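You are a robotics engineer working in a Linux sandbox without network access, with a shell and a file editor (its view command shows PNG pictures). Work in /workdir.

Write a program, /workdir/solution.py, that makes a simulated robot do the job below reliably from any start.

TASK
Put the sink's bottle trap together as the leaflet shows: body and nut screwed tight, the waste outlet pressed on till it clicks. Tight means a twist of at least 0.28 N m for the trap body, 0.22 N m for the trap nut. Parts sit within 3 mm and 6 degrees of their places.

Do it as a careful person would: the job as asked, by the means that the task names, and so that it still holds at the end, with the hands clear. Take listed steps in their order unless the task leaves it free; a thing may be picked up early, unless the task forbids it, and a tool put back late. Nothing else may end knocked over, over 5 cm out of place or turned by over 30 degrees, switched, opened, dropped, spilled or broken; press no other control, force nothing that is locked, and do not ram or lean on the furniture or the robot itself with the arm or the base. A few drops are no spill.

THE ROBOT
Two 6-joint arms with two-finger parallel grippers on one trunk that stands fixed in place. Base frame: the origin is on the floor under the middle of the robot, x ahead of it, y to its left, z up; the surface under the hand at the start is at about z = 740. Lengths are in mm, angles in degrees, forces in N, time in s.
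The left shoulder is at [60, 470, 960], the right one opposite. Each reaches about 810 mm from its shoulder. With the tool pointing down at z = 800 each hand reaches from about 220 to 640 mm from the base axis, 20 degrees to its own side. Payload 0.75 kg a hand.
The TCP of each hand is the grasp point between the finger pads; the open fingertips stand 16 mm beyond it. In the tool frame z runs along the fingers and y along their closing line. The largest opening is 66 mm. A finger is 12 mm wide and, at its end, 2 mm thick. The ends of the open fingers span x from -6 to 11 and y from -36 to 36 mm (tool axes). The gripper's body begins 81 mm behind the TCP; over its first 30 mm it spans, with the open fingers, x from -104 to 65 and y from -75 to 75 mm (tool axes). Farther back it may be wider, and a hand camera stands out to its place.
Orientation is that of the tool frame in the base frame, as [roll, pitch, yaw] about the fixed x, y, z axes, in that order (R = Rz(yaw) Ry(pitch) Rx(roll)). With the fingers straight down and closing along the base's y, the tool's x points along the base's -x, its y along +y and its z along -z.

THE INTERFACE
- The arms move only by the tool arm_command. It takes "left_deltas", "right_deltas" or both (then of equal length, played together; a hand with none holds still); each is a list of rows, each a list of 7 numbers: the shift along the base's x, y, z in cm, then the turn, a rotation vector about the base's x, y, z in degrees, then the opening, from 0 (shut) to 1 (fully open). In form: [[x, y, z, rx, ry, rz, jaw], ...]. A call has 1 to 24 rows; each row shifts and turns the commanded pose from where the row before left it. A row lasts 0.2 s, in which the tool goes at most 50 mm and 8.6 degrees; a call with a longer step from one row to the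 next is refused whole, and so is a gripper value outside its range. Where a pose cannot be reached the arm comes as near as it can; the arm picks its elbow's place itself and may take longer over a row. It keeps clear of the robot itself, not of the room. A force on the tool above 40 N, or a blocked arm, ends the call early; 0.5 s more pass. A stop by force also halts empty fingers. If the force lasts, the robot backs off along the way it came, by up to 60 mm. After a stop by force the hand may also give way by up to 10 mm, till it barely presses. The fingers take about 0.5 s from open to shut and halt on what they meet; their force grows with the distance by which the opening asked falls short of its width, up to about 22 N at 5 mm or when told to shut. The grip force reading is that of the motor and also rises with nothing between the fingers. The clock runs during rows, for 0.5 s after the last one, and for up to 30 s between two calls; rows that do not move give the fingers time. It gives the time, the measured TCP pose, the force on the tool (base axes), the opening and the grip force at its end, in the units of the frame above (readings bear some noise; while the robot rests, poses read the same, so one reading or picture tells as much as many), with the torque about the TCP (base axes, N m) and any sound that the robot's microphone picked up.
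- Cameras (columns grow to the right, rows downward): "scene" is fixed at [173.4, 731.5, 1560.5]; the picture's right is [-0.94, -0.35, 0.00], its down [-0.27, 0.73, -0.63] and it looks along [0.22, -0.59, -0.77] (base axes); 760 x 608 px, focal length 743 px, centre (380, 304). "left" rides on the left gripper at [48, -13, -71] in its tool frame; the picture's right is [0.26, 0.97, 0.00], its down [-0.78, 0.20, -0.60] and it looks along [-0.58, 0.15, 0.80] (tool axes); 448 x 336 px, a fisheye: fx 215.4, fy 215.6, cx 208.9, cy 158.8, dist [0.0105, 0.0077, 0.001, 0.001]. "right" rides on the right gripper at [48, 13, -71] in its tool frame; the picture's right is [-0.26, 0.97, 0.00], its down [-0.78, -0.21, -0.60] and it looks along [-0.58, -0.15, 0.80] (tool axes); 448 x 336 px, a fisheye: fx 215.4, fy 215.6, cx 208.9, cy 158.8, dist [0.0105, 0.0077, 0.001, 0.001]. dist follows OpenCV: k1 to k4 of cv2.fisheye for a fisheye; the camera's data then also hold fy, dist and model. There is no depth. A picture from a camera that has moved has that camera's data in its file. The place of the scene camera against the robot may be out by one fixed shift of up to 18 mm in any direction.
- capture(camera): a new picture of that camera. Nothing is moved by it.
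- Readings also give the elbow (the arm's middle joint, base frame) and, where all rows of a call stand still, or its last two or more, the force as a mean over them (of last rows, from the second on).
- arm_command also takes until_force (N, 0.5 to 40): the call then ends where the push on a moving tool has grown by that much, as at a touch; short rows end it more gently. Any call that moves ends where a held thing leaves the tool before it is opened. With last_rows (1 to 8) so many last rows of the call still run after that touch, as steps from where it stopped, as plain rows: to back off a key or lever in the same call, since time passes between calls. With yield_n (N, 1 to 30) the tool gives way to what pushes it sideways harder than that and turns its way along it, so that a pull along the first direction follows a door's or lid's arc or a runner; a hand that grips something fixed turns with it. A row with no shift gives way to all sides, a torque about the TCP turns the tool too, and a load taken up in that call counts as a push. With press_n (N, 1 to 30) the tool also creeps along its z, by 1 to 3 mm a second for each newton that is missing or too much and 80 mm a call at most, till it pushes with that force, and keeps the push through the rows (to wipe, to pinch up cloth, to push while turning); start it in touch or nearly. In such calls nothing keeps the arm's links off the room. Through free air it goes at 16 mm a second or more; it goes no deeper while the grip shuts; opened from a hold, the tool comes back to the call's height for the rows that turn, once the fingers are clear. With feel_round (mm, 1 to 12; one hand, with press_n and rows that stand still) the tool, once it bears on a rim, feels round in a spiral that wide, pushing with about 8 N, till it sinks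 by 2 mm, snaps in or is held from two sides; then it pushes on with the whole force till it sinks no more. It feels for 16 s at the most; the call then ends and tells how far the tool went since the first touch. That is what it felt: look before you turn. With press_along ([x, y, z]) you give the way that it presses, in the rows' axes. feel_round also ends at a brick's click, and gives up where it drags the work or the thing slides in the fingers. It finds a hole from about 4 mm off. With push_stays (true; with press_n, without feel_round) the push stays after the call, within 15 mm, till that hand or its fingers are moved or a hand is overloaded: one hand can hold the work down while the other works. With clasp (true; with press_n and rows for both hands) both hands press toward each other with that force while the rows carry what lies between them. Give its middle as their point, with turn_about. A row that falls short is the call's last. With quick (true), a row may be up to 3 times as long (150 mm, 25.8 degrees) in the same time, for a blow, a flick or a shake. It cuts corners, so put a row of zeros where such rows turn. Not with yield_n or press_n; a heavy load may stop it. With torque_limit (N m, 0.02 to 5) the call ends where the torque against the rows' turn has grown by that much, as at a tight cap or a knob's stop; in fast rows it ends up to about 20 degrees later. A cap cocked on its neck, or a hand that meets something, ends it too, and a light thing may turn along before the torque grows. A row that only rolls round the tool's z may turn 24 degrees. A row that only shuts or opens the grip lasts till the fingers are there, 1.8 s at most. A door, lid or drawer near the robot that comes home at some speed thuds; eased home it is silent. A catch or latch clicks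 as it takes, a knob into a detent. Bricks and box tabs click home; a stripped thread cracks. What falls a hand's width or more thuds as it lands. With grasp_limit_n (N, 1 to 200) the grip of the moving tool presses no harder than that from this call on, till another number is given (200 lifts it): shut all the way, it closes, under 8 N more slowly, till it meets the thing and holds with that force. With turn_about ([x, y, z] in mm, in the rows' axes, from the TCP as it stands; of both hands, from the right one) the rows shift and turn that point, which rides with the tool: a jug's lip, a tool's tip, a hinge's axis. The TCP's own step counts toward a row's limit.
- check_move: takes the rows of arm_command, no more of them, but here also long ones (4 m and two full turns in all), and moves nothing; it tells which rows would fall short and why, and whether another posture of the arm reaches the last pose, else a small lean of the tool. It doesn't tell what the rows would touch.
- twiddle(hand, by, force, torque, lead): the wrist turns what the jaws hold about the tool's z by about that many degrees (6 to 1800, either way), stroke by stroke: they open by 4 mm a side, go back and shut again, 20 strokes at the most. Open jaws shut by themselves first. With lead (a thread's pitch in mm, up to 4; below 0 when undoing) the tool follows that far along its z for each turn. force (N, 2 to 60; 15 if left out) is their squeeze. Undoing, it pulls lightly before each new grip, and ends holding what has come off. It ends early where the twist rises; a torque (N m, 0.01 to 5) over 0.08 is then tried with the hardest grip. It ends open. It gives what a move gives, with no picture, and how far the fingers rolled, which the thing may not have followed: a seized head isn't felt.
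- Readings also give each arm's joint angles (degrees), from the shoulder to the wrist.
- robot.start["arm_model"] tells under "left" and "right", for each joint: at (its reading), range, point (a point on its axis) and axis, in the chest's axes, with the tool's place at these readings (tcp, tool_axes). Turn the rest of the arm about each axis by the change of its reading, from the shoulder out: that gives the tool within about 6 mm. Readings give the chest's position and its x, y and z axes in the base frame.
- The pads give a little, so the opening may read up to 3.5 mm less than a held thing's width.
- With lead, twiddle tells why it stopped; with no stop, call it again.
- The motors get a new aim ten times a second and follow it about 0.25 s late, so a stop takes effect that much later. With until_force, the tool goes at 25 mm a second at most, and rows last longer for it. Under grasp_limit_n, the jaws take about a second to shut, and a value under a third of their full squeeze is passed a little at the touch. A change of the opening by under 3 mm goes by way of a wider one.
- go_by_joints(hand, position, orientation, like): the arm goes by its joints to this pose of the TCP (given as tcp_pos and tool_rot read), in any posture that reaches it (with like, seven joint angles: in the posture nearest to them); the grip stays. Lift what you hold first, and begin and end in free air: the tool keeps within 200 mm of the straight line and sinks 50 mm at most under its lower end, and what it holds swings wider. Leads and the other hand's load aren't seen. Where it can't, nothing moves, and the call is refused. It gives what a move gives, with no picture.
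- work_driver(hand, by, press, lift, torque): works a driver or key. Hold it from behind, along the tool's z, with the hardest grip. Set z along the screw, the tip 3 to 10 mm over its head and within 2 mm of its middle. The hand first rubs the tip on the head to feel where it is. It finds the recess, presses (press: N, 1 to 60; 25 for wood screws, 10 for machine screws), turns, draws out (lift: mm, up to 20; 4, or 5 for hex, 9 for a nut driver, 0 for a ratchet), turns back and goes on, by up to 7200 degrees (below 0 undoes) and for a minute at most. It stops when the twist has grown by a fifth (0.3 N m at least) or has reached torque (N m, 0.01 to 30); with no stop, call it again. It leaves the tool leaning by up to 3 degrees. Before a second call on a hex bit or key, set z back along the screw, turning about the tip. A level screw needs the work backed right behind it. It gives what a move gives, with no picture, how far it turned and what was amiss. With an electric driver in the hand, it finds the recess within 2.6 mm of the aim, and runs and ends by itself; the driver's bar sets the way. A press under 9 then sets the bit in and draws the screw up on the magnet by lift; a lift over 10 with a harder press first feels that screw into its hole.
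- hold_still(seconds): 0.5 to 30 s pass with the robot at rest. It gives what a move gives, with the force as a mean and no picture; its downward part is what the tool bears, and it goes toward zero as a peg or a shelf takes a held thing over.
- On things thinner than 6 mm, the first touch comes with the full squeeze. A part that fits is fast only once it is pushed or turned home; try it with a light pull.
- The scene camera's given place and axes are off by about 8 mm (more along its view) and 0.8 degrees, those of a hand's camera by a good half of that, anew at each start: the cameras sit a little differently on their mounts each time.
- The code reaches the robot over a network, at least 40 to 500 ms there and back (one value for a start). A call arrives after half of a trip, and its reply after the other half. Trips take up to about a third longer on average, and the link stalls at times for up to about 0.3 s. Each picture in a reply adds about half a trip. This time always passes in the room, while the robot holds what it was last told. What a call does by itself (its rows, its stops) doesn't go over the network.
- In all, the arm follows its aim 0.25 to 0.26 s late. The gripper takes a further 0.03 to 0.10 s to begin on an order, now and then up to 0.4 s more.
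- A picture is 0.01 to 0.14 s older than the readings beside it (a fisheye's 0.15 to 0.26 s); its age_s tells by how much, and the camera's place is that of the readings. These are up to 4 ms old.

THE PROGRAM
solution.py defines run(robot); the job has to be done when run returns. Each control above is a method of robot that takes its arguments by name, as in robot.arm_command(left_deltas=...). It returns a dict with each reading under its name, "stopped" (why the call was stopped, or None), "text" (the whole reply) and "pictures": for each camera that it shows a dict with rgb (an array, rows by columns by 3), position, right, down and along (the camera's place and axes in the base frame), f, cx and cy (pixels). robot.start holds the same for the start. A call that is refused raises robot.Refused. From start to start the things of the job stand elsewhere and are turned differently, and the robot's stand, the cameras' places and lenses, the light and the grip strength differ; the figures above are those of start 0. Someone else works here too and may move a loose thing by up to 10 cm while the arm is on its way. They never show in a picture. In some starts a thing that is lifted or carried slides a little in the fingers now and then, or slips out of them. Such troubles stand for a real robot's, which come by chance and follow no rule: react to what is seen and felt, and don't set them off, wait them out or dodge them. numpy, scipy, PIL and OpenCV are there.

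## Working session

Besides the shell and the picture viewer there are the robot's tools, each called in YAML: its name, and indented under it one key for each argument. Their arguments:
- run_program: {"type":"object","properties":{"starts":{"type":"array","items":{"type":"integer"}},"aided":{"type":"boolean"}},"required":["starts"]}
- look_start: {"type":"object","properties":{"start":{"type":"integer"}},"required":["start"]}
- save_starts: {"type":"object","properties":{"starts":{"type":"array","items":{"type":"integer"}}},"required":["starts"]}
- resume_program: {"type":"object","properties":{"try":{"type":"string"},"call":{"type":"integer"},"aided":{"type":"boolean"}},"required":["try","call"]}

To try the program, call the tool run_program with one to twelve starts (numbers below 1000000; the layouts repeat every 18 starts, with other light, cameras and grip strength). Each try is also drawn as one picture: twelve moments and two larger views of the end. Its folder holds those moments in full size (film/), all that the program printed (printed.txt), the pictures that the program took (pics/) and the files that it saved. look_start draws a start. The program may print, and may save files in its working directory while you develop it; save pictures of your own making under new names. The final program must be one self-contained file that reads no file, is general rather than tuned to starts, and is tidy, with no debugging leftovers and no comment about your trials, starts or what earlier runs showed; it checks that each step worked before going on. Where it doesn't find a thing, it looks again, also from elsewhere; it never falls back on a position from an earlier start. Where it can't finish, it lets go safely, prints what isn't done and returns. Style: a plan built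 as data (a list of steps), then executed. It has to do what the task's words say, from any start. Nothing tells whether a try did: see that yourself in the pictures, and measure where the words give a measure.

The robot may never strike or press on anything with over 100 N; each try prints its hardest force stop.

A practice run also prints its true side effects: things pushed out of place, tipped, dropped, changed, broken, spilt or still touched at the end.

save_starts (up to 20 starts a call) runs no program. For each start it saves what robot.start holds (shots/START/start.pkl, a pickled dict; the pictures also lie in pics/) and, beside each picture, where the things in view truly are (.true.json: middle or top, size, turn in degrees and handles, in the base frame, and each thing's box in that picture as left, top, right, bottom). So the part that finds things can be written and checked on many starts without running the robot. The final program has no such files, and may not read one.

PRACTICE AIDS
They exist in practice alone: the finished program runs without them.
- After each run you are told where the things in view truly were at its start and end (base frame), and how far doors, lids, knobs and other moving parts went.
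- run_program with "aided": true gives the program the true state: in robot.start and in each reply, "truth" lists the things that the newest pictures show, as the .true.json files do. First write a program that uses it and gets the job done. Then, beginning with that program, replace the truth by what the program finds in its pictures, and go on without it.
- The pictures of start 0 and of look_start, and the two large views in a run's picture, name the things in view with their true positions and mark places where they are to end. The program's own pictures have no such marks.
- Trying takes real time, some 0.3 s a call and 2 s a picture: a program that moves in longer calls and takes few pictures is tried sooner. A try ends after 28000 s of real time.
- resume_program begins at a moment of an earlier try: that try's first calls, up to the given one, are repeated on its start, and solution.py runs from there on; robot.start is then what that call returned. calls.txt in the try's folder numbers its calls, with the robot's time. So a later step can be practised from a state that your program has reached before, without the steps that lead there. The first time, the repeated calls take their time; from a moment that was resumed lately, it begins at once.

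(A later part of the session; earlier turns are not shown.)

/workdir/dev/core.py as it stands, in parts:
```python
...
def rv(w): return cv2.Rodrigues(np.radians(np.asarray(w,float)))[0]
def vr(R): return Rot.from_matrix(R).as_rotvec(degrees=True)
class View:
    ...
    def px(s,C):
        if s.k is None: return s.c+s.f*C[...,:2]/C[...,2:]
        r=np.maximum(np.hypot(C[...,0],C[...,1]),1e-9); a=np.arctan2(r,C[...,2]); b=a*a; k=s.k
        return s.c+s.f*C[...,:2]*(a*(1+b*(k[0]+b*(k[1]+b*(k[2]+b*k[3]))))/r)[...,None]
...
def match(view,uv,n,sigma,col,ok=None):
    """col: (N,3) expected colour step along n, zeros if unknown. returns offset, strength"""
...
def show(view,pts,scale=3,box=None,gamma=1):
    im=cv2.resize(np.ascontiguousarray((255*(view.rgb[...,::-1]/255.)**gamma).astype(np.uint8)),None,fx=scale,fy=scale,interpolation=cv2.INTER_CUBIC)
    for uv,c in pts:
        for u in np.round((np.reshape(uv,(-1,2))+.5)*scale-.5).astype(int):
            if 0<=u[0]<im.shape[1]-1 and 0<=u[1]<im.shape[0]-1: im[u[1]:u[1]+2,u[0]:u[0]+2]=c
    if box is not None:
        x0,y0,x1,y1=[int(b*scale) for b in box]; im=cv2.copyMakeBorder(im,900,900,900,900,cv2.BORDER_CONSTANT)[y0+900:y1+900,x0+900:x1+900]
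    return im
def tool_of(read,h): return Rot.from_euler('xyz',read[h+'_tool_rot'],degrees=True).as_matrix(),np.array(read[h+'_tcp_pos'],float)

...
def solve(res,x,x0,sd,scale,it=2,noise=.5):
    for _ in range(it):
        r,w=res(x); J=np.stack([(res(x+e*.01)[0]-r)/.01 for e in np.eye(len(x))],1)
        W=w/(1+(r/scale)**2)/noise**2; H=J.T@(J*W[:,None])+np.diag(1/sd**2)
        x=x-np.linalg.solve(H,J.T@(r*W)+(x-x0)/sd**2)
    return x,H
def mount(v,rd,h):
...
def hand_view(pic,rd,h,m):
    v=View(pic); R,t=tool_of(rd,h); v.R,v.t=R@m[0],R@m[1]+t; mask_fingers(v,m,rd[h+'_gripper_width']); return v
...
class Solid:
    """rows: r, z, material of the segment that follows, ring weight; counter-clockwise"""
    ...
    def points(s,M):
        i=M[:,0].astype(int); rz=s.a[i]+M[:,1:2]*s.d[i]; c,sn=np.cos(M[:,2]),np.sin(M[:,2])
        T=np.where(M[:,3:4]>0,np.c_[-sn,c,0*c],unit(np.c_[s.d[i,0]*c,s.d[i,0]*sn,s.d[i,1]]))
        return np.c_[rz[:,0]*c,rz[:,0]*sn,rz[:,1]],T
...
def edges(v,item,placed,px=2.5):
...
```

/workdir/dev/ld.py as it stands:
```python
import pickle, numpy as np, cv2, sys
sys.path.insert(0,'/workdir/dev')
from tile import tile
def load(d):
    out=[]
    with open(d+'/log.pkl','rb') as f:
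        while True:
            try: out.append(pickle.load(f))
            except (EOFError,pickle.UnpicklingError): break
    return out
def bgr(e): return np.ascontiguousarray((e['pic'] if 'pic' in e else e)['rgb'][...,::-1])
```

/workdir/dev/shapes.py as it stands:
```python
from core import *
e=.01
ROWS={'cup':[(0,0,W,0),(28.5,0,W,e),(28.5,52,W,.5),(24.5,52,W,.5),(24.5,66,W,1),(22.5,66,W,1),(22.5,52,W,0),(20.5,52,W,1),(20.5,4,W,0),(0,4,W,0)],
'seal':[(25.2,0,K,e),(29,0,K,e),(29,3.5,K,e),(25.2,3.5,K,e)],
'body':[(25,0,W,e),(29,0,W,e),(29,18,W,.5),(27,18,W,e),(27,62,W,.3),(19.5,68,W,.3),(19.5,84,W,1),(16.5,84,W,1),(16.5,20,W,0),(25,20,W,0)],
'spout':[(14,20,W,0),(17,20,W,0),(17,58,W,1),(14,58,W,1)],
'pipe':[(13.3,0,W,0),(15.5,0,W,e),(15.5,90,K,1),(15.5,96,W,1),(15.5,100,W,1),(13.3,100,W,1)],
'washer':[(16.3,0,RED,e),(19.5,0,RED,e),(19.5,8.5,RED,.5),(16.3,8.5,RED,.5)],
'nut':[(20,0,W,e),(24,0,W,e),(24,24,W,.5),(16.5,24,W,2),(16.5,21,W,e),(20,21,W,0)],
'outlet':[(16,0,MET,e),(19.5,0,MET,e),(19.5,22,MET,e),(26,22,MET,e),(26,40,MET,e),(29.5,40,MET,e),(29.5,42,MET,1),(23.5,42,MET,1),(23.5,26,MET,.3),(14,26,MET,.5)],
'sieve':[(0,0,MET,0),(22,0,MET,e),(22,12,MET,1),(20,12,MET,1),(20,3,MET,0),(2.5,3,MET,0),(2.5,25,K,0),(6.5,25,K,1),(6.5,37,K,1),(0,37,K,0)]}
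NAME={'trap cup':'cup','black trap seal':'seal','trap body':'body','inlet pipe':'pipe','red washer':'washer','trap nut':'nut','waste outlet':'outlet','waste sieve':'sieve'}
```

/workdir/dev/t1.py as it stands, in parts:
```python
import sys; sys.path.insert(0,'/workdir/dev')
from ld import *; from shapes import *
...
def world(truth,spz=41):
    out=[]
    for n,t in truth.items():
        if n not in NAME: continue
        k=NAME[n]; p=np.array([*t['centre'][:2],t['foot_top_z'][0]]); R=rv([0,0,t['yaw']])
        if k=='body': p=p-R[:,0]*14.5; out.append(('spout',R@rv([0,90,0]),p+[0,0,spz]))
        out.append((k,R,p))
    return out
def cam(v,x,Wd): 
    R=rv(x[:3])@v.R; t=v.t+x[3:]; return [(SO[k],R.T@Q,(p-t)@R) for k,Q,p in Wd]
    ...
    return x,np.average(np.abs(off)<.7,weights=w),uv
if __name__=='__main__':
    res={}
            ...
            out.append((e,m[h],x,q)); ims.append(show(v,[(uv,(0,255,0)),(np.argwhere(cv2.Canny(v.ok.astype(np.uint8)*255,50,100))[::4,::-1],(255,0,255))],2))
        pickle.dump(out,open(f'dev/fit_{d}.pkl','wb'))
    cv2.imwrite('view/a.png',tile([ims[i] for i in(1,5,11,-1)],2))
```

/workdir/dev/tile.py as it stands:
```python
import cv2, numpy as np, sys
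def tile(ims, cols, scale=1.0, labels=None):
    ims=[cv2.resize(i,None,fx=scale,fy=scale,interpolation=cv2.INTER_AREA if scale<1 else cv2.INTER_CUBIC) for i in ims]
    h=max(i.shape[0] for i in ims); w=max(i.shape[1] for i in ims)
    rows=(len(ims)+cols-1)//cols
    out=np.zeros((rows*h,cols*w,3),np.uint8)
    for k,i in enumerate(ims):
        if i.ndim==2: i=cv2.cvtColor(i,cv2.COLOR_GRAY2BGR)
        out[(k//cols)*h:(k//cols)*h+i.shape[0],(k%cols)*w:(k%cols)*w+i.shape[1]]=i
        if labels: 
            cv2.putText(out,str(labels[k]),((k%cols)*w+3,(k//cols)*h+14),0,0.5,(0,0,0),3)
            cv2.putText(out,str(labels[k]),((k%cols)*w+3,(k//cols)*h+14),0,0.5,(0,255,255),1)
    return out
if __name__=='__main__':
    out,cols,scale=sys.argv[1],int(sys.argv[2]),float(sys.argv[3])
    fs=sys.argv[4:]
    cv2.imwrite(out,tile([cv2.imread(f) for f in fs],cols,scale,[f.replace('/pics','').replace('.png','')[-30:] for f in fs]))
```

```bash
cd /workdir && export OMP_NUM_THREADS=1 OPENBLAS_NUM_THREADS=1
cat > dev/ba.py <<'E'
import sys; sys.path.insert(0,'/workdir/dev')
from ld import *; from shapes import *
np.set_printoptions(suppress=True,linewidth=170,precision=2)
def ba(name,obs,rows,fixed,sigs=(3,2.5,2,1.5,1,1,1),sd=1.5):
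    rows=np.array(rows,float); keys=sorted({(c,v) for c in(0,1) for v in rows[:,c] if v!=0})
    def solid(p):
        r=rows.copy()
        for (c,v),d in zip(keys,p): r[rows[:,c]==v,c]=v+d
        return Solid(r)
    p=np.zeros(len(keys)); psd=np.array([.15 if k in fixed else sd for k in keys]); xs=np.zeros((len(obs),6)); xsd=np.array([.7,.7,3,3,3,.1])
    def pose(o,x): return o[1]@rv([x[0],x[1],0]),o[2]+x[2:5]
    for sig in sigs:
        so=solid(p); H=np.diag(1/psd**2); g=p/psd**2; sols=[solid(p+e*.01) for e in np.eye(len(p))]; Q=[]
        for k,o in enumerate(obs):
            v=o[0]; it=(so,*pose(o,xs[k])); E=edges(v,it,[it]+o[3],2)
            off,st=match(v,E['uv'],E['n'],sig,E['col']); q=E['uv']+E['n']*off[:,None]; w=E['w']*(st/(st+8))**2; pol=np.sign(E['col'].sum(1))
            def res(x,s=so):
                R,t=pose(o,x); return ((v.px(s.points(E['M'])[0]@R.T+t)-q)*E['n']).sum(1)-pol*x[5],w
            xs[k],Hx=solve(res,xs[k],0,xsd,.4*sig,noise=1); r=res(xs[k])[0]; Wt=w/(1+(r/(.4*sig))**2); Q.append(np.average(np.abs(r)<.5,weights=w))
            Jx=np.stack([(res(xs[k]+e*.01)[0]-r)/.01 for e in np.eye(6)],1); Jp=np.stack([(res(xs[k],s)[0]-r)/.01 for s in sols],1)
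            B=Jp.T@(Jx*Wt[:,None]); H+=Jp.T@(Jp*Wt[:,None])-B@np.linalg.solve(Jx.T@(Jx*Wt[:,None])+np.diag(1/xsd**2),B.T); g+=Jp.T@(r*Wt)
        p-=np.linalg.solve(H,g)
    e=np.sqrt(np.diag(np.linalg.inv(H)))
    print(name,len(obs),'q %.2f bias %.2f'%(np.median(Q),xs[:,5].mean()),' '.join(f"{'rz'[c]}{v:g}>{v+d:.2f}({s:.2f})" for (c,v),d,s in zip(keys,p,e) if s<sd*.8))
    so=solid(p); ims=[]
    for k,o in enumerate(obs):
        it=(so,*pose(o,xs[k])); uv=edges(o[0],it,[it]+o[3],3)['uv']; c=(uv.min(0)+uv.max(0))/2; s=np.ptp(uv,axis=0).max()*.58
        ims.append(cv2.resize(show(o[0],[(uv,(0,255,0))],150/s,(*(c-s),*(c+s)),.8),(300,300)))
    return ims
FIX={'cup':[(1,66)],'seal':[(0,29)],'body':[(1,84)],'spout':[(1,58)],'pipe':[(1,100)],'washer':[(0,19.5)],'nut':[(1,24),(0,24)],'outlet':[(1,42),(0,29.5)],'sieve':[(0,22),(1,37)]}
if __name__=='__main__':
    from t1 import *
    obs={k:[] for k in ROWS}
    for d in '005_start2 005_start7 004_start0 004_start4 004_start9 004_start14'.split():
        for e,m,x,q in pickle.load(open(f'dev/fit_{d}.pkl','rb')):
            if q<.5: continue
            v=hand_view(e['pic'],e['read'],e['cam'],m); Wd=world(e['truth']); pl=cam(v,x,Wd)
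            for w,it in zip(Wd,pl):
                if np.linalg.norm(it[2]+it[1][:,2]*it[0].mid)<200:
                    try: n=len(edges(v,it,pl)['uv'])
                    except Exception: n=0
                    if n>70: obs[w[0]].append((v,it[1],it[2],[j for j in pl if j is not it],n))
    out=[]
    for k in (sys.argv[1:] or ROWS):
        o=sorted(obs[k],key=lambda o:-o[4]); ims=ba(k,o,ROWS[k],FIX[k]); out+=(ims*6)[:6 if sys.argv[1:] else 3]
    cv2.imwrite('view/a.png',tile(out,6))
E
time python3 dev/ba.py
```

```text
cup 14 q 0.44 bias -0.02 r20.5>20.96(0.20) r22.5>22.44(0.18) r24.5>24.12(0.17) r28.5>28.13(0.18) z52>50.45(0.23) z66>65.81(0.14)
seal 11 q 0.95 bias -0.00 r25.2>25.75(0.12) r29>29.43(0.13) z3.5>2.29(0.14)
body 15 q 0.50 bias -0.01 r16.5>16.41(0.13) r19.5>18.98(0.12) r25>25.40(0.57) r27>26.97(0.15) r29>28.55(0.19) z18>21.11(0.38) z62>59.40(0.24) z68>67.58(0.31) z84>83.62(0.14)
spout 4 q 0.66 bias -0.01 r14>13.68(0.26) r17>16.48(0.21) z58>58.02(0.15)
pipe 14 q 0.70 bias 0.01 r13.3>13.80(0.11) r15.5>16.14(0.10) z90>90.05(0.19) z96>97.18(0.19) z100>100.82(0.14)
washer 13 q 0.73 bias -0.00 r16.3>16.33(0.10) r19.5>19.78(0.10) z8.5>7.32(0.18)
nut 9 q 0.89 bias 0.01 r16.5>16.71(0.09) r20>21.18(0.14) r24>24.50(0.11) z21>21.35(1.07) z24>23.92(0.13)
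outlet 6 q 0.57 bias 0.00 r14>14.26(0.22) r16>16.26(0.24) r19.5>18.85(0.39) r23.5>23.53(0.16) r26>25.97(0.27) r29.5>29.62(0.13) z22>22.54(0.63) z26>26.78(0.49) z40>40.20(0.34) z42>42.00(0.14)
sieve 12 q 0.49 bias 0.00 r2.5>2.53(0.16) r6.5>6.64(0.10) r20>20.06(0.12) r22>22.01(0.11) z12>12.69(0.23) z25>24.27(0.51) z37>37.00(0.14)
real	0m6.290s
user	0m5.785s
sys	0m0.500s
```

View /workdir/view/a.png

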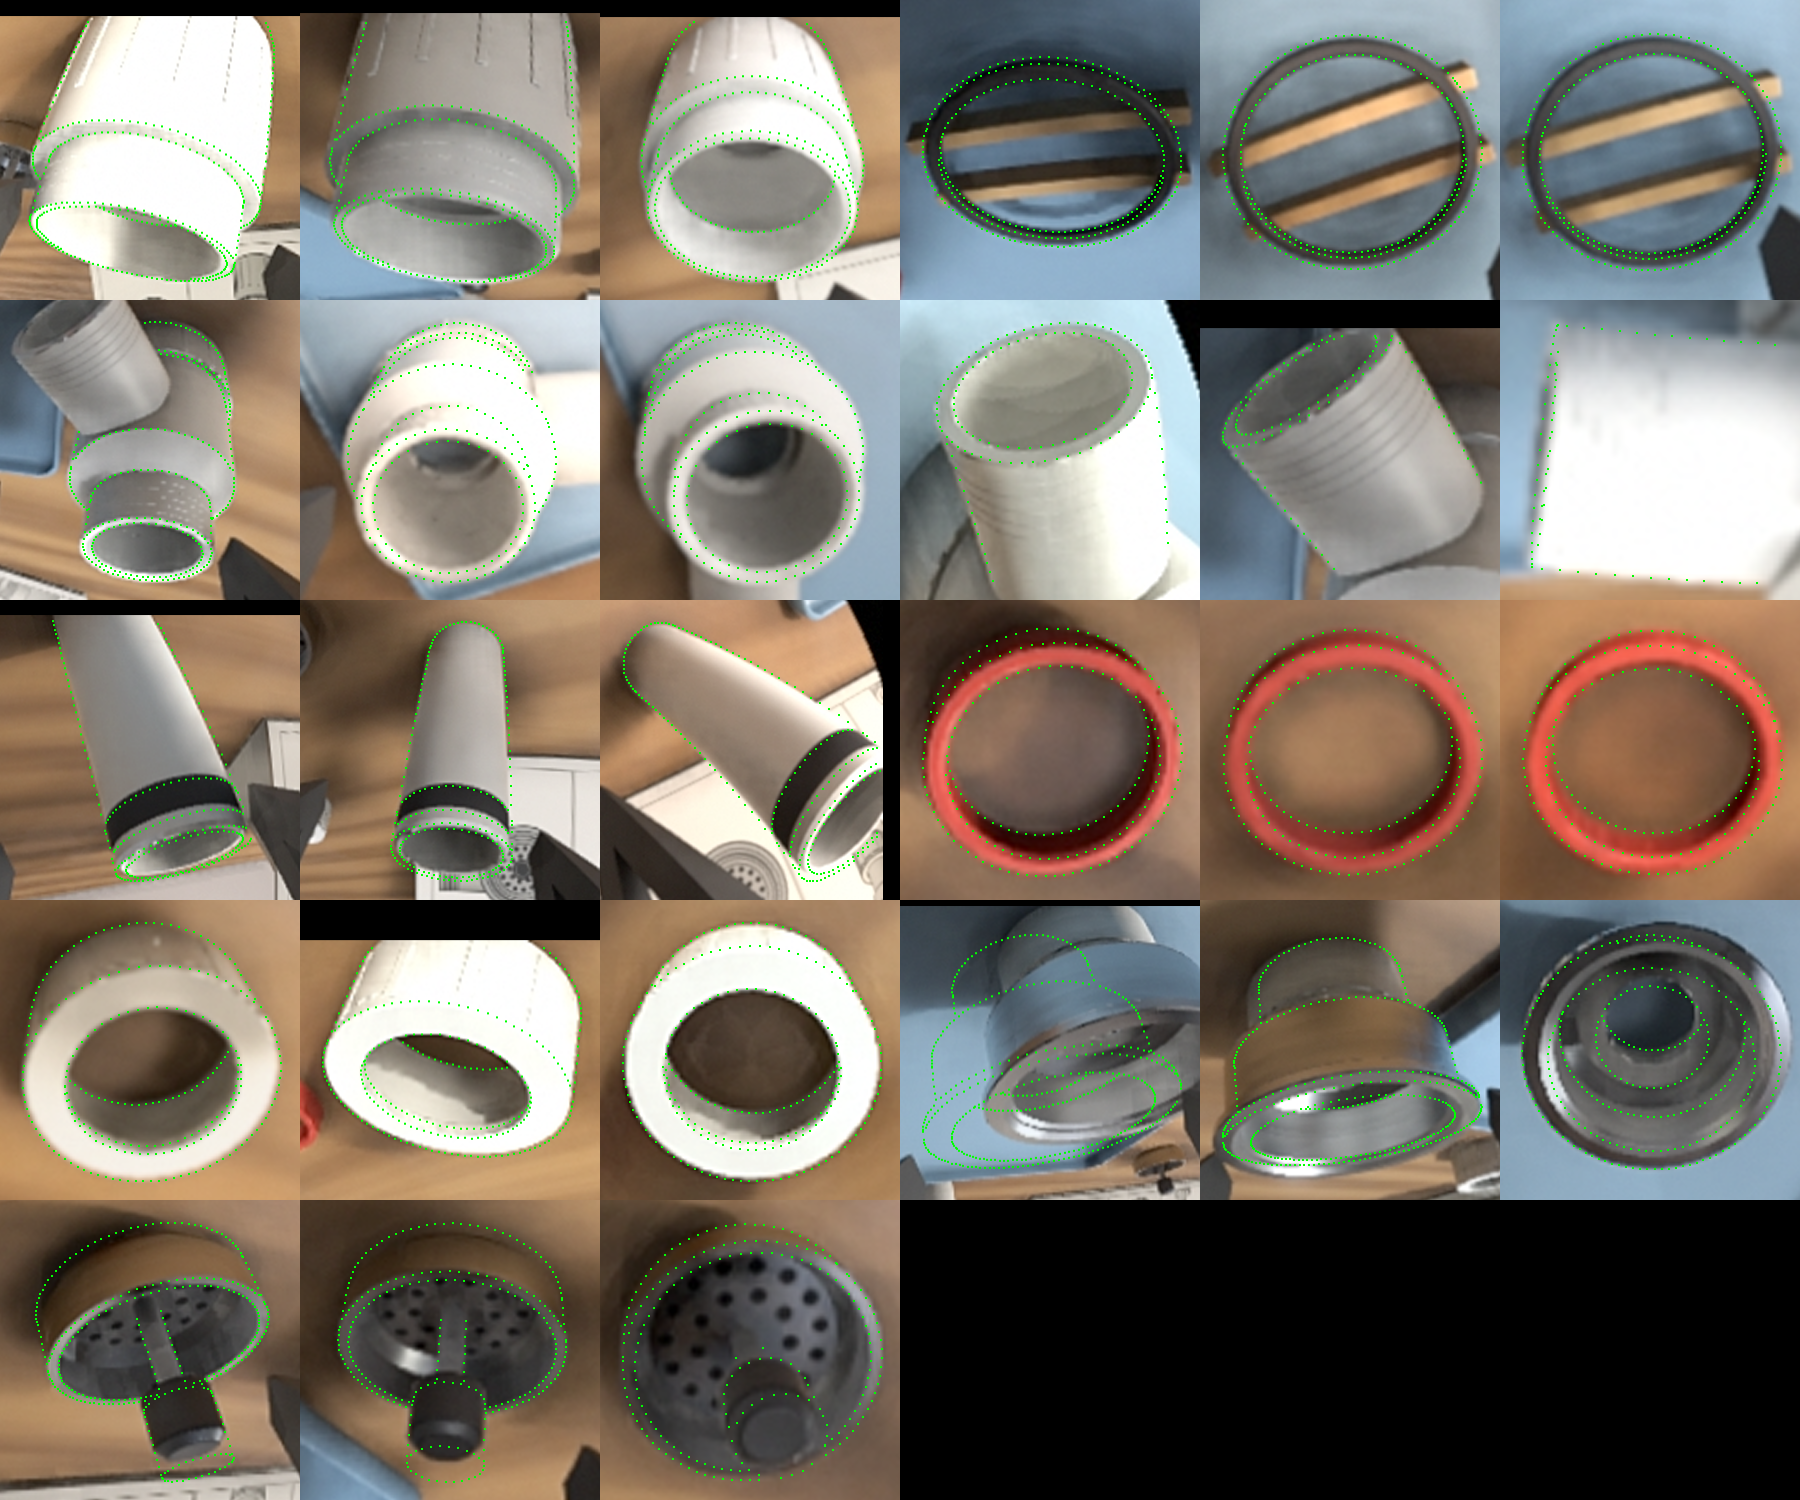

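```bash
cd /workdir && cat > dev/kin.py <<'E'
from core import *
SH={'left':np.array([60.,470,960]),'right':np.array([60.,-470,960])}; SG={'left':-1,'right':1}
def Rz(d): return rv([0,0,d])
def Ry(d): return rv([0,d,0])
UP=np.array([59.55,0,300]); L1=np.linalg.norm(UP); L2=300.; L3=199.75; BEND=np.degrees(np.arctan2(UP[0],UP[2]))
def fk(h,q):
    s=SG[h]; A=Rz(s*q[0]); B=A@Ry(q[1]+q[2]); R=B@Rz(s*q[3])@Ry(q[4])@Rz(s*q[5])
    return R,SH[h]+A@Ry(q[1])@UP+B[:,2]*L2+R[:,2]*L3
def ik(h,R,p,like=None):
    s=SG[h]; w=p-R[:,2]*L3-SH[h]; az=np.degrees(np.arctan2(w[1],w[0])); d=np.linalg.norm(w)
    a=np.degrees(np.arctan2(np.hypot(w[0],w[1]),w[2])-np.arccos(np.clip((d*d+L1*L1-L2*L2)/(2*d*L1),-1,1))); e=180-np.degrees(np.arccos(np.clip((L1*L1+L2*L2-d*d)/(2*L1*L2),-1,1)))
    M=(Rz(az)@Ry(a+e)).T@R; u,v,t=Rot.from_matrix(M).as_euler('ZYZ',degrees=True)
    if abs(u)>90: u,v,t=u-180*np.sign(u),-v,t-180*np.sign(t)
    return np.array([s*az,a-BEND,e+BEND,s*u,v,s*t])
E
cat > solution.py <<'E'
import sys; sys.path.insert(0,'/workdir/dev')
from kin import *
import pickle
def run(robot):
    H=('left','right'); rng=np.random.default_rng(1); out=[]; c={}
    for h in H:
        p=np.array([340,-SG[h]*100,930.]); R=Rz(SG[h]*53)@Ry(180)
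        r=robot.go_by_joints(hand=h,position=p.tolist(),orientation=Rot.from_matrix(R).as_euler('xyz',degrees=True).tolist()); c[h]=(R,p)
    print({k:v for k,v in r.items() if k not in('text','truth')and 'left' not in k})
    q0={h:ik(h,*c[h]) for h in H}
    def go(dq,n=1):
        kw={}
        for h in H:
            R,p=fk(h,q0[h]+dq); kw[h+'_deltas']=[[*((p-c[h][1])/10/n).tolist(),*(vr(R@c[h][0].T)/n).tolist(),1]]*n; c[h]=(R,p)
        r=robot.arm_command(**kw); out.append(({h:q0[h]+dq for h in H},r,n))
    d=np.zeros(6); go(d); sg=np.array([1,1,-1,1,1,1])
    for st,n in((.25,10),(0,3),(-.25,16),(0,3),(.1,25)):
        for k in range(n): d=d+st*sg; go(d)
    for k in range(40):
        d=rng.uniform(-2,2,6); go(d,1 if k<20 else 4)
        if k%4==0: go(d)
    pickle.dump(out,open('sid.pkl','wb'))
E
```

```text
(no output)
```

run_program:
  starts: [2,5]

```text
start 2: the program crashed; ended at 2 s after 2 calls; force stops 0; side effects: none; picture: runs/006_start2/film.png
truly, at the start (base frame, mm): trap cup middle [437.0, 70.0, 773.0], turned -110.0 degrees; black trap seal middle [293.0, 299.0, 754.0], turned -96.0 degrees; inlet pipe middle [515.0, -203.0, 790.0], turned -65.0 degrees; red washer middle [272.0, -5.0, 744.0], turned -63.0 degrees; waste sieve middle [455.0, -26.0, 758.0], turned 35.0 degrees; trap body middle [454.0, 279.0, 786.0], turned -61.0 degrees; trap nut middle [283.0, 75.0, 752.0], turned 158.0 degrees; waste outlet middle [301.0, -225.0, 765.0], turned -158.0 degrees; blue tray middle [344.0, -197.0, 746.0], turned -82.0 degrees; blue tray middle [354.0, 257.0, 746.0], turned -96.0 degrees
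truly, at the end (base frame, mm): trap cup middle [437.0, 70.0, 773.0], turned -110.0 degrees; black trap seal middle [293.0, 299.0, 754.0], turned -96.0 degrees; inlet pipe middle [515.0, -203.0, 790.0], turned -65.0 degrees; red washer middle [272.0, -5.0, 744.0], turned -63.0 degrees; waste sieve middle [455.0, -26.0, 758.0], turned 35.0 degrees; trap body middle [454.0, 279.0, 786.0], turned -61.0 degrees; trap nut middle [283.0, 75.0, 752.0], turned 158.0 degrees; waste outlet middle [301.0, -225.0, 765.0], turned -158.0 degrees; blue tray middle [354.0, 257.0, 746.0], turned -96.0 degrees; bottle trap leaflet middle [643.0, 138.0, 873.0], turned -83.0 degrees; blue tray middle [344.0, -197.0, 746.0], turned -82.0 degrees
Traceback (most recent call last):
  File "solution.py", line 8, in run
    r=robot.go_by_joints(hand=h,position=p.tolist(),orientation=Rot.from_matrix(R).as_euler('xyz',degrees=True).tolist()); c[h]=(R,p)
Refused: it found no way there; nothing moved

start 5: the program crashed; ended at 2 s after 2 calls; force stops 0; side effects: none; picture: runs/006_start5/film.png
truly, at the start (base frame, mm): trap cup middle [432.0, 115.0, 773.0], turned 38.0 degrees; black trap seal middle [349.0, 396.0, 754.0], turned -83.0 degrees; inlet pipe middle [449.0, -57.0, 794.0], turned -59.0 degrees; red washer middle [336.0, 138.0, 744.0], turned -15.0 degrees; waste sieve middle [536.0, 182.0, 758.0], turned -159.0 degrees; trap body middle [369.0, 306.0, 786.0], turned 166.0 degrees; trap nut middle [380.0, -85.0, 756.0], turned -168.0 degrees; waste outlet middle [553.0, -36.0, 761.0], turned -108.0 degrees; blue tray middle [408.0, -70.0, 746.0], turned -76.0 degrees; blue tray middle [418.0, 370.0, 746.0], turned -83.0 degrees
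truly, at the end (base frame, mm): trap cup middle [432.0, 115.0, 773.0], turned 38.0 degrees; black trap seal middle [349.0, 396.0, 754.0], turned -83.0 degrees; inlet pipe middle [449.0, -57.0, 794.0], turned -59.0 degrees; red washer middle [336.0, 138.0, 744.0], turned -15.0 degrees; waste sieve middle [536.0, 182.0, 758.0], turned -159.0 degrees; trap body middle [369.0, 306.0, 786.0], turned 166.0 degrees; trap nut middle [380.0, -85.0, 756.0], turned -168.0 degrees; waste outlet middle [553.0, -36.0, 761.0], turned -108.0 degrees; blue tray middle [408.0, -70.0, 746.0], turned -76.0 degrees; blue tray middle [418.0, 370.0, 746.0], turned -83.0 degrees; bottle trap leaflet middle [698.0, 295.0, 873.0], turned -95.0 degrees
Traceback (most recent call last):
  File "solution.py", line 8, in run
    r=robot.go_by_joints(hand=h,position=p.tolist(),orientation=Rot.from_matrix(R).as_euler('xyz',degrees=True).tolist()); c[h]=(R,p)
Refused: it found no way there; nothing moved
```

```bash
cd /workdir && cat > dev/plot.py <<'E'
import numpy as np, cv2
COL=[(200,0,0),(0,0,220),(0,150,0),(0,140,220),(180,0,180),(0,0,0),(150,150,0)]
def plot(series,title='',size=(480,300),line=True):
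    im=np.full((size[1],size[0],3),255,np.uint8); X=np.concatenate([s[0] for s in series]); Y=np.concatenate([s[1] for s in series])
    x0,x1,y0,y1=X.min(),X.max()+1e-9,Y.min(),Y.max()+1e-9
    f=lambda x,y:np.c_[35+(np.array(x)-x0)/(x1-x0)*(size[0]-45),size[1]-20-(np.array(y)-y0)/(y1-y0)*(size[1]-40)].astype(np.int32)
    def ticks(a,b):
        s=10**np.floor(np.log10((b-a)/3)); s*=[k for k in(1,2,5,10) if (b-a)/s/k<9][0]; return np.arange(np.ceil(a/s),b/s)*s
    for t in ticks(x0,x1): p=f([t,t],[y0,y1]); cv2.line(im,p[0],p[1],(225,)*3); cv2.putText(im,'%g'%t,p[0]+[-8,14],0,.35,(0,0,0))
    for t in ticks(y0,y1): p=f([x0,x1],[t,t]); cv2.line(im,p[0],p[1],(225,)*3); cv2.putText(im,'%g'%t,p[0]+[-33,4],0,.35,(0,0,0))
    for k,(x,y) in enumerate(series):
        p=f(x,y)
        if line: cv2.polylines(im,[p],False,COL[k%7])
        for q in p: cv2.circle(im,q,2,COL[k%7],-1)
    cv2.putText(im,title,(40,13),0,.45,(0,0,0)); return im
E
python3 - <<'E'
import sys; sys.path.insert(0,'dev')
from ld import *; from kin import *; from plot import *
np.set_printoptions(suppress=True,linewidth=170,precision=2)
D=[]
for d in('006_start2','006_start5'):
    o=pickle.load(open(f'runs/{d}/sid.pkl','rb'))
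    for h in SH:
        c=np.array([a[h] for a,r,n in o]); m=np.array([ik(h,*tool_of(r,h)) for a,r,n in o]); j=np.array([r[h+'_joint angles'] for a,r,n in o])[:,[0,1,3,4,5,6]]
        print((m-j).mean(0),(m-j).std(0)); D.append((c,(m+j)/2))
ims=[plot([(c[:58,j]-c[0,j],m[:58,j]-c[0,j]) for c,m in D],f'j{j}') for j in range(6)]+[plot([(np.diff(m[57:,j]),(c-m)[58:,j]) for c,m in D],f'j{j} lag vs move',line=False) for j in range(6)]
cv2.imwrite('view/a.png',tile(ims,3))
E
```

```text
Traceback (most recent call last):
  File "<stdin>", line 6, in <module>
FileNotFoundError: [Errno 2] No such file or directory: 'runs/006_start2/sid.pkl'
```

View /workdir/view/a.png

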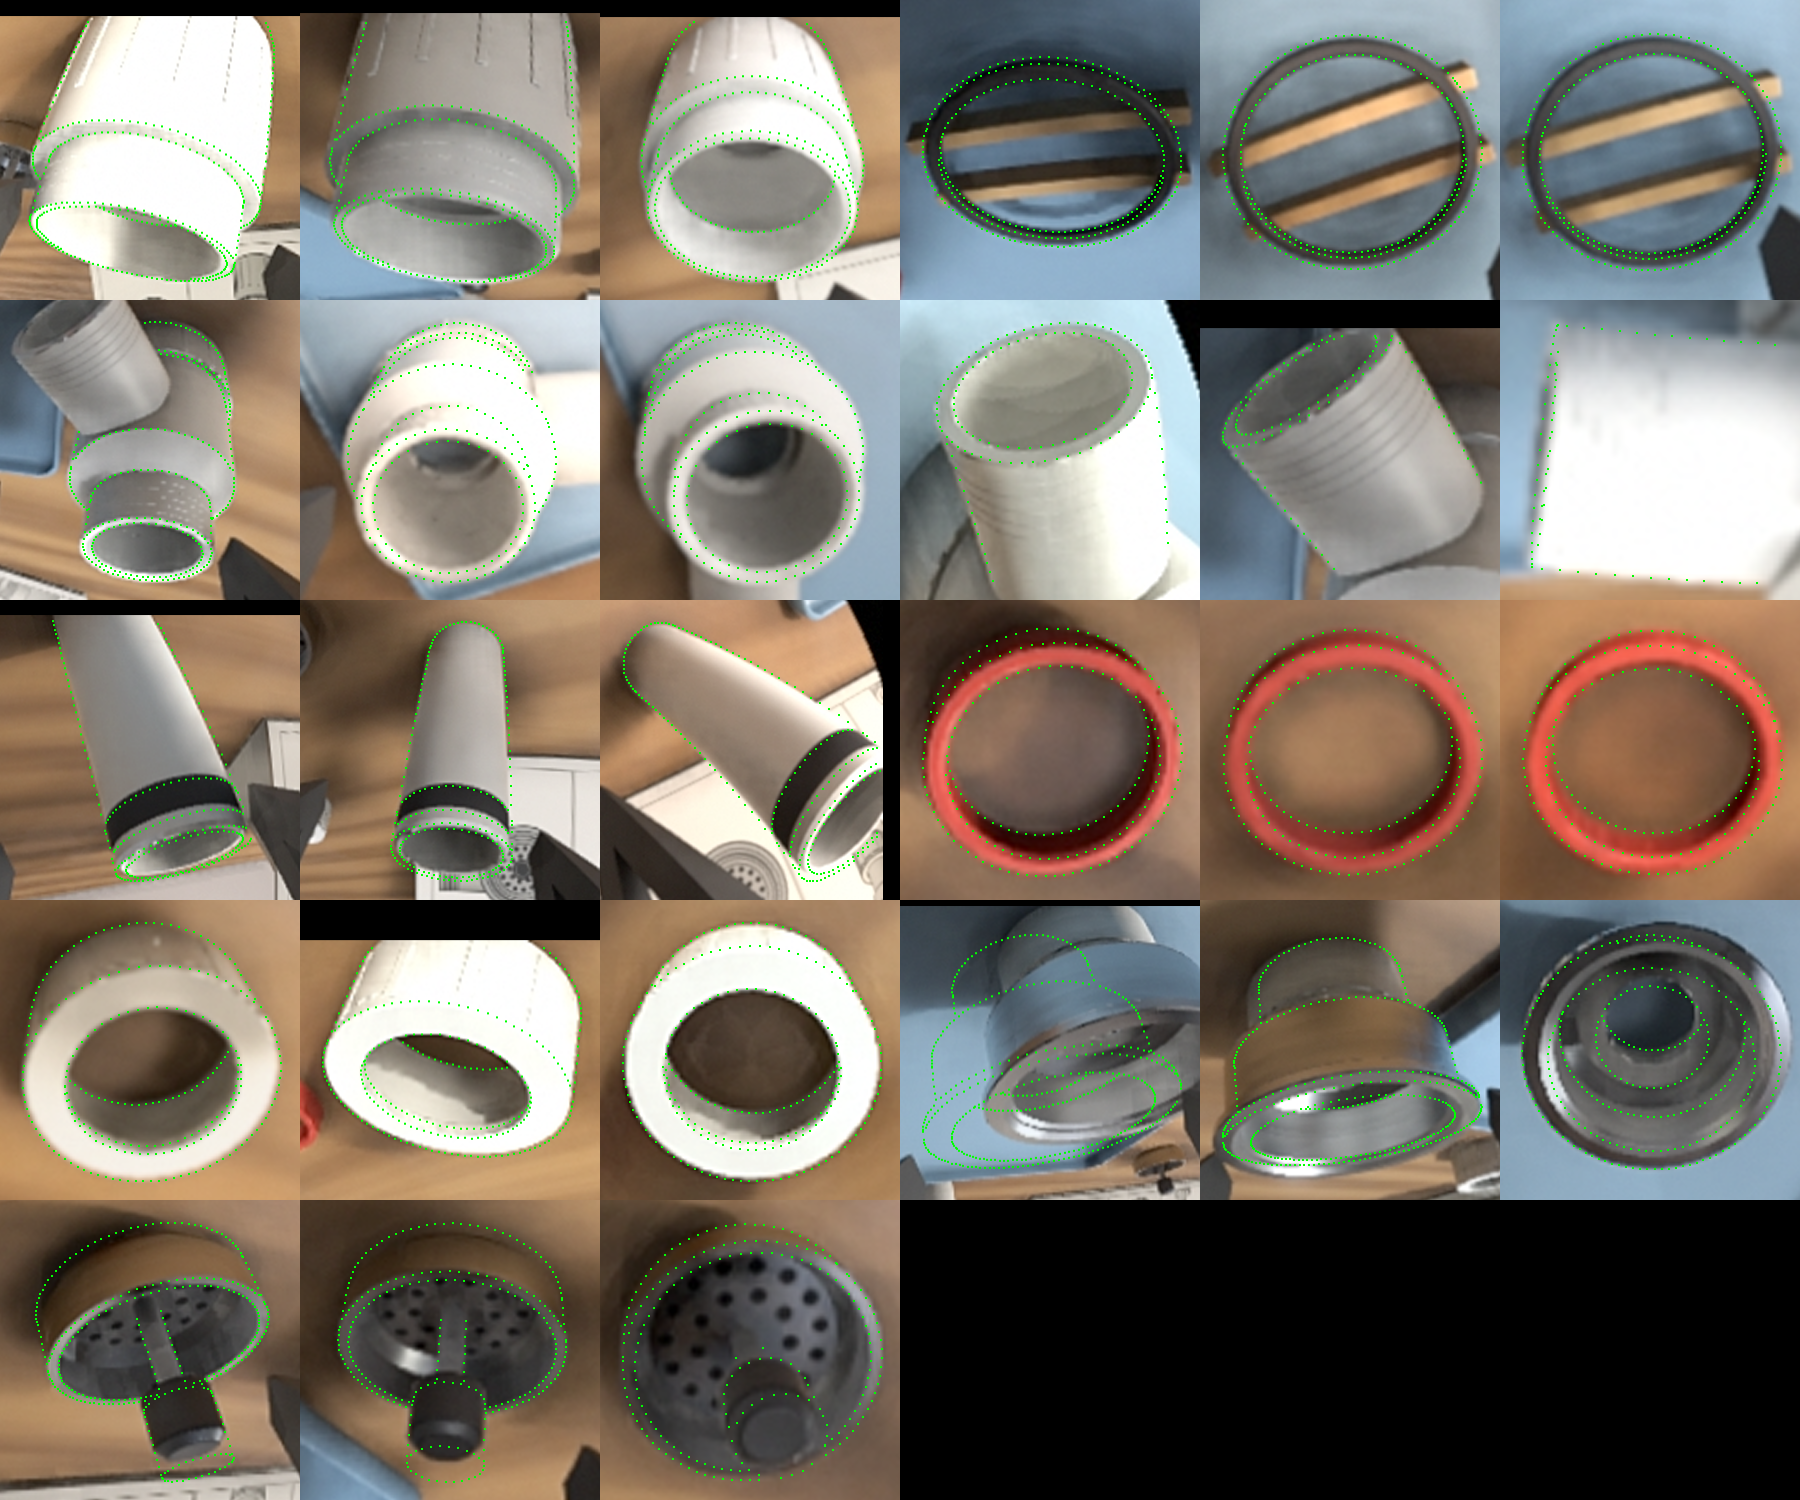

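```bash
cd /workdir && sed -i 's/p=np.array(\[340,-SG\[h\]\*100,930.\]); R=Rz(SG\[h\]\*53)/p=np.array([470,-SG[h]*200,930.]); R=Rz(SG[h]*33)/' solution.py
```

```text
(no output)
```

run_program:
  starts: [5]
  aided: true

```text
start 5: the program ran to its end; ended at 135 s after 110 calls; force stops 0; side effects: none; picture: runs/007_start5/film.png
truly, at the start (base frame, mm): trap cup middle [432.0, 115.0, 773.0], turned 38.0 degrees; black trap seal middle [349.0, 396.0, 754.0], turned -83.0 degrees; inlet pipe middle [449.0, -57.0, 794.0], turned -59.0 degrees; red washer middle [336.0, 138.0, 744.0], turned -15.0 degrees; waste sieve middle [536.0, 182.0, 758.0], turned -159.0 degrees; trap body middle [369.0, 306.0, 786.0], turned 166.0 degrees; trap nut middle [380.0, -85.0, 756.0], turned -168.0 degrees; waste outlet middle [553.0, -36.0, 761.0], turned -108.0 degrees; blue tray middle [408.0, -70.0, 746.0], turned -76.0 degrees; blue tray middle [418.0, 370.0, 746.0], turned -83.0 degrees
truly, at the end (base frame, mm): trap cup middle [432.0, 115.0, 773.0], turned 38.0 degrees; black trap seal middle [349.0, 396.0, 754.0], turned -83.0 degrees; inlet pipe middle [449.0, -57.0, 794.0], turned -59.0 degrees; red washer middle [336.0, 138.0, 744.0], turned -15.0 degrees; waste sieve middle [536.0, 182.0, 758.0], turned -159.0 degrees; trap body middle [369.0, 306.0, 786.0], turned 166.0 degrees; trap nut middle [380.0, -85.0, 756.0], turned -168.0 degrees; waste outlet middle [553.0, -36.0, 761.0], turned -108.0 degrees; blue tray middle [408.0, -70.0, 746.0], turned -76.0 degrees; blue tray middle [418.0, 370.0, 746.0], turned -83.0 degrees; bottle trap leaflet middle [698.0, 295.0, 873.0], turned -95.0 degrees
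{'stopped': None, 'time_s': 3.3, 'right_tcp_pos': [468.2, -200.5, 925.7], 'right_tool_rot': [-179.8, -0.9, -147.5], 'right_force': [-0.3, 0.3, 2.2], 'right_moment': [0.02, 0.05, -0.05], 'right_gripper_width': 65.9, 'right_gripper_force': 0.0, 'right_joint angles': [33.5, 29.6, 0.0, 73.1, -0.2, 78.3, 1.0], 'right_elbow': [226.7, -359.8, 1191.2], 'chest position': [-0.0, -0.2, 960.0], 'chest axes': [[1.0, 0.0, 0.0], [0.0, 1.0, 0.0], [0.0, 0.0, 1.0]], 'pictures': {}}
```

```bash
cd /workdir && cat > dev/t3.py <<'E'
import sys; sys.path.insert(0,'dev')
from ld import *; from kin import *; from plot import *
np.set_printoptions(suppress=True,linewidth=170,precision=2)
D=[]
for d in('007_start5',):
    o=pickle.load(open(f'runs/{d}/sid.pkl','rb'))
    for h in SH:
        c=np.array([a[h] for a,r,n in o]); m=np.array([ik(h,*tool_of(r,h)) for a,r,n in o]); j=np.array([r[h+'_joint angles'] for a,r,n in o])[:,[0,1,3,4,5,6]]
        print((m-j).mean(0),(m-j).std(0)); D.append((c,(m+j)/2))
ims=[plot([(c[:58,j]-c[0,j],m[:58,j]-c[0,j]) for c,m in D],f'j{j}') for j in range(6)]+[plot([(np.diff(m[57:,j]),(c-m)[58:,j]) for c,m in D],f'j{j} lag vs move',line=False) for j in range(6)]
cv2.imwrite('view/a.png',tile(ims,3))
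E
python3 dev/t3.py
```

```text
[-0.   -0.02  0.03 -0.01 -0.06  0.05] [0.04 0.04 0.06 0.04 0.05 0.04]
[ 0.   -0.02  0.03 -0.   -0.06  0.05] [0.03 0.05 0.06 0.04 0.06 0.05]
```

View /workdir/view/a.png

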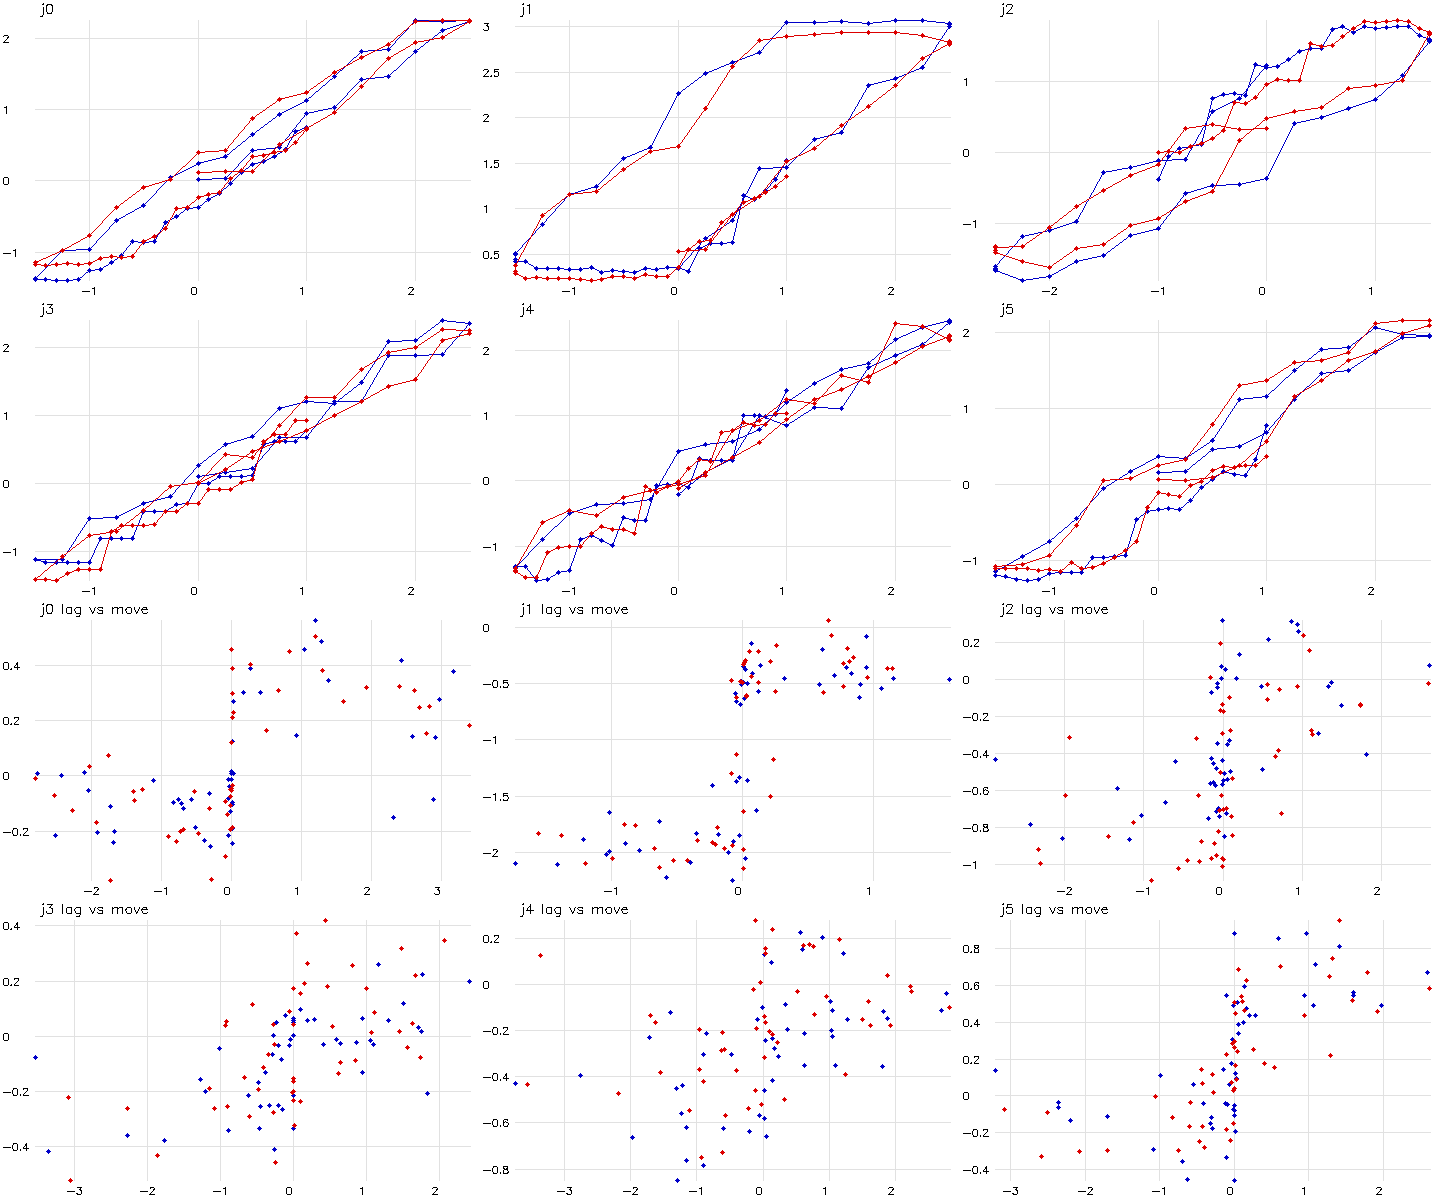

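```bash
cd /workdir && cat > dev/t4.py <<'E'
import sys; sys.path.insert(0,'dev')
from ld import *; from kin import *
np.set_printoptions(suppress=True,linewidth=170,precision=3)
def jac(h,q):
    R,p=fk(h,q); return np.array([np.r_[(fk(h,q+e*.01)[1]-p)/1000,np.radians(vr(fk(h,q+e*.01)[0]@R.T))]/np.radians(.01) for e in np.eye(6)]).T
o=pickle.load(open('runs/007_start5/sid.pkl','rb'))
for h in SH:
    c=np.array([a[h] for a,r,n in o]); m=np.array([ik(h,*tool_of(r,h)) for a,r,n in o])
    tau=np.array([-jac(h,q).T@np.r_[r[h+'_force'],r[h+'_moment']] for q,(a,r,n) in zip(m,o)])
    for j in range(6):
        k,b=np.polyfit((c-m)[:,j],tau[:,j],1); print(h,j,'K Nm/deg %.3f lag0 %.2f resid %.3f tau sd %.3f'%(k,-b/k,np.std(tau[:,j]-k*(c-m)[:,j]-b),tau[:,j].std()))
    print(m[33:58,[0,2,3,4]].T.round(2))
E
python3 dev/t4.py
```

```text
left 0 K Nm/deg 0.568 lag0 0.07 resid 0.257 tau sd 0.287
left 1 K Nm/deg 0.022 lag0 4.94 resid 0.502 tau sd 0.502
left 2 K Nm/deg 2.283 lag0 -0.47 resid 0.824 tau sd 1.314
left 3 K Nm/deg 0.324 lag0 -0.06 resid 0.130 tau sd 0.145
left 4 K Nm/deg -0.220 lag0 -0.23 resid 0.937 tau sd 0.939
left 5 K Nm/deg 0.129 lag0 0.09 resid 0.035 tau sd 0.057
[[31.96 31.96 31.96 31.96 32.13 32.15 32.25 32.34 32.52 32.52 32.54 32.78 32.85 32.95 32.98 33.12 33.19 33.35 33.47 33.59 33.67 33.72 33.81 34.03 34.12]
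 [74.85 75.01 75.   74.98 74.93 74.99 74.84 75.01 74.91 74.68 74.69 74.6  74.47 74.37 74.36 74.45 73.96 74.03 74.   73.98 73.28 73.35 73.29 73.16 72.81]
 [-1.14 -1.14 -1.14 -1.15 -1.15 -0.84 -0.84 -0.84 -0.84 -0.42 -0.42 -0.42 -0.31 -0.31  0.    0.    0.1   0.11  0.11  0.12  0.54  0.64  0.64  0.65  0.77]
 [76.4  76.18 76.2  76.32 76.38 76.83 76.94 76.78 76.74 77.19 77.11 77.11 77.67 77.72 77.74 77.62 78.11 78.04 78.05 78.06 78.72 78.74 78.7  78.78 79.11]]
right 0 K Nm/deg 0.268 lag0 0.09 resid 0.289 tau sd 0.297
right 1 K Nm/deg 0.104 lag0 0.24 resid 0.505 tau sd 0.510
right 2 K Nm/deg 2.672 lag0 -0.54 resid 0.698 tau sd 1.240
right 3 K Nm/deg 0.259 lag0 -0.01 resid 0.134 tau sd 0.145
right 4 K Nm/deg -0.429 lag0 -0.22 resid 0.890 tau sd 0.896
right 5 K Nm/deg 0.122 lag0 0.08 resid 0.037 tau sd 0.055
[[32.18 32.18 32.21 32.18 32.22 32.26 32.31 32.3  32.31 32.53 32.58 32.7  32.95 32.98 33.17 33.16 33.21 33.4  33.51 33.71 33.74 33.74 33.79 33.91 34.06]
 [74.94 75.03 75.08 75.04 75.   75.04 74.95 74.82 74.66 74.65 74.72 74.19 74.19 74.23 74.17 74.01 73.86 73.89 73.5  73.35 73.33 73.34 73.18 73.2  73.18]
 [-1.45 -1.45 -1.35 -1.25 -1.25 -1.25 -0.73 -0.63 -0.63 -0.63 -0.63 -0.42 -0.42 -0.31 -0.3  -0.1  -0.1  -0.09  0.01  0.02  0.64  0.74  0.74  0.95  0.96]
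 [76.26 76.27 76.63 76.68 76.7  76.7  76.91 77.03 77.02 77.02 76.91 77.66 77.58 77.66 77.71 77.9  78.07 78.02 78.5  78.57 78.63 78.52 78.67 78.8  78.79]]
```

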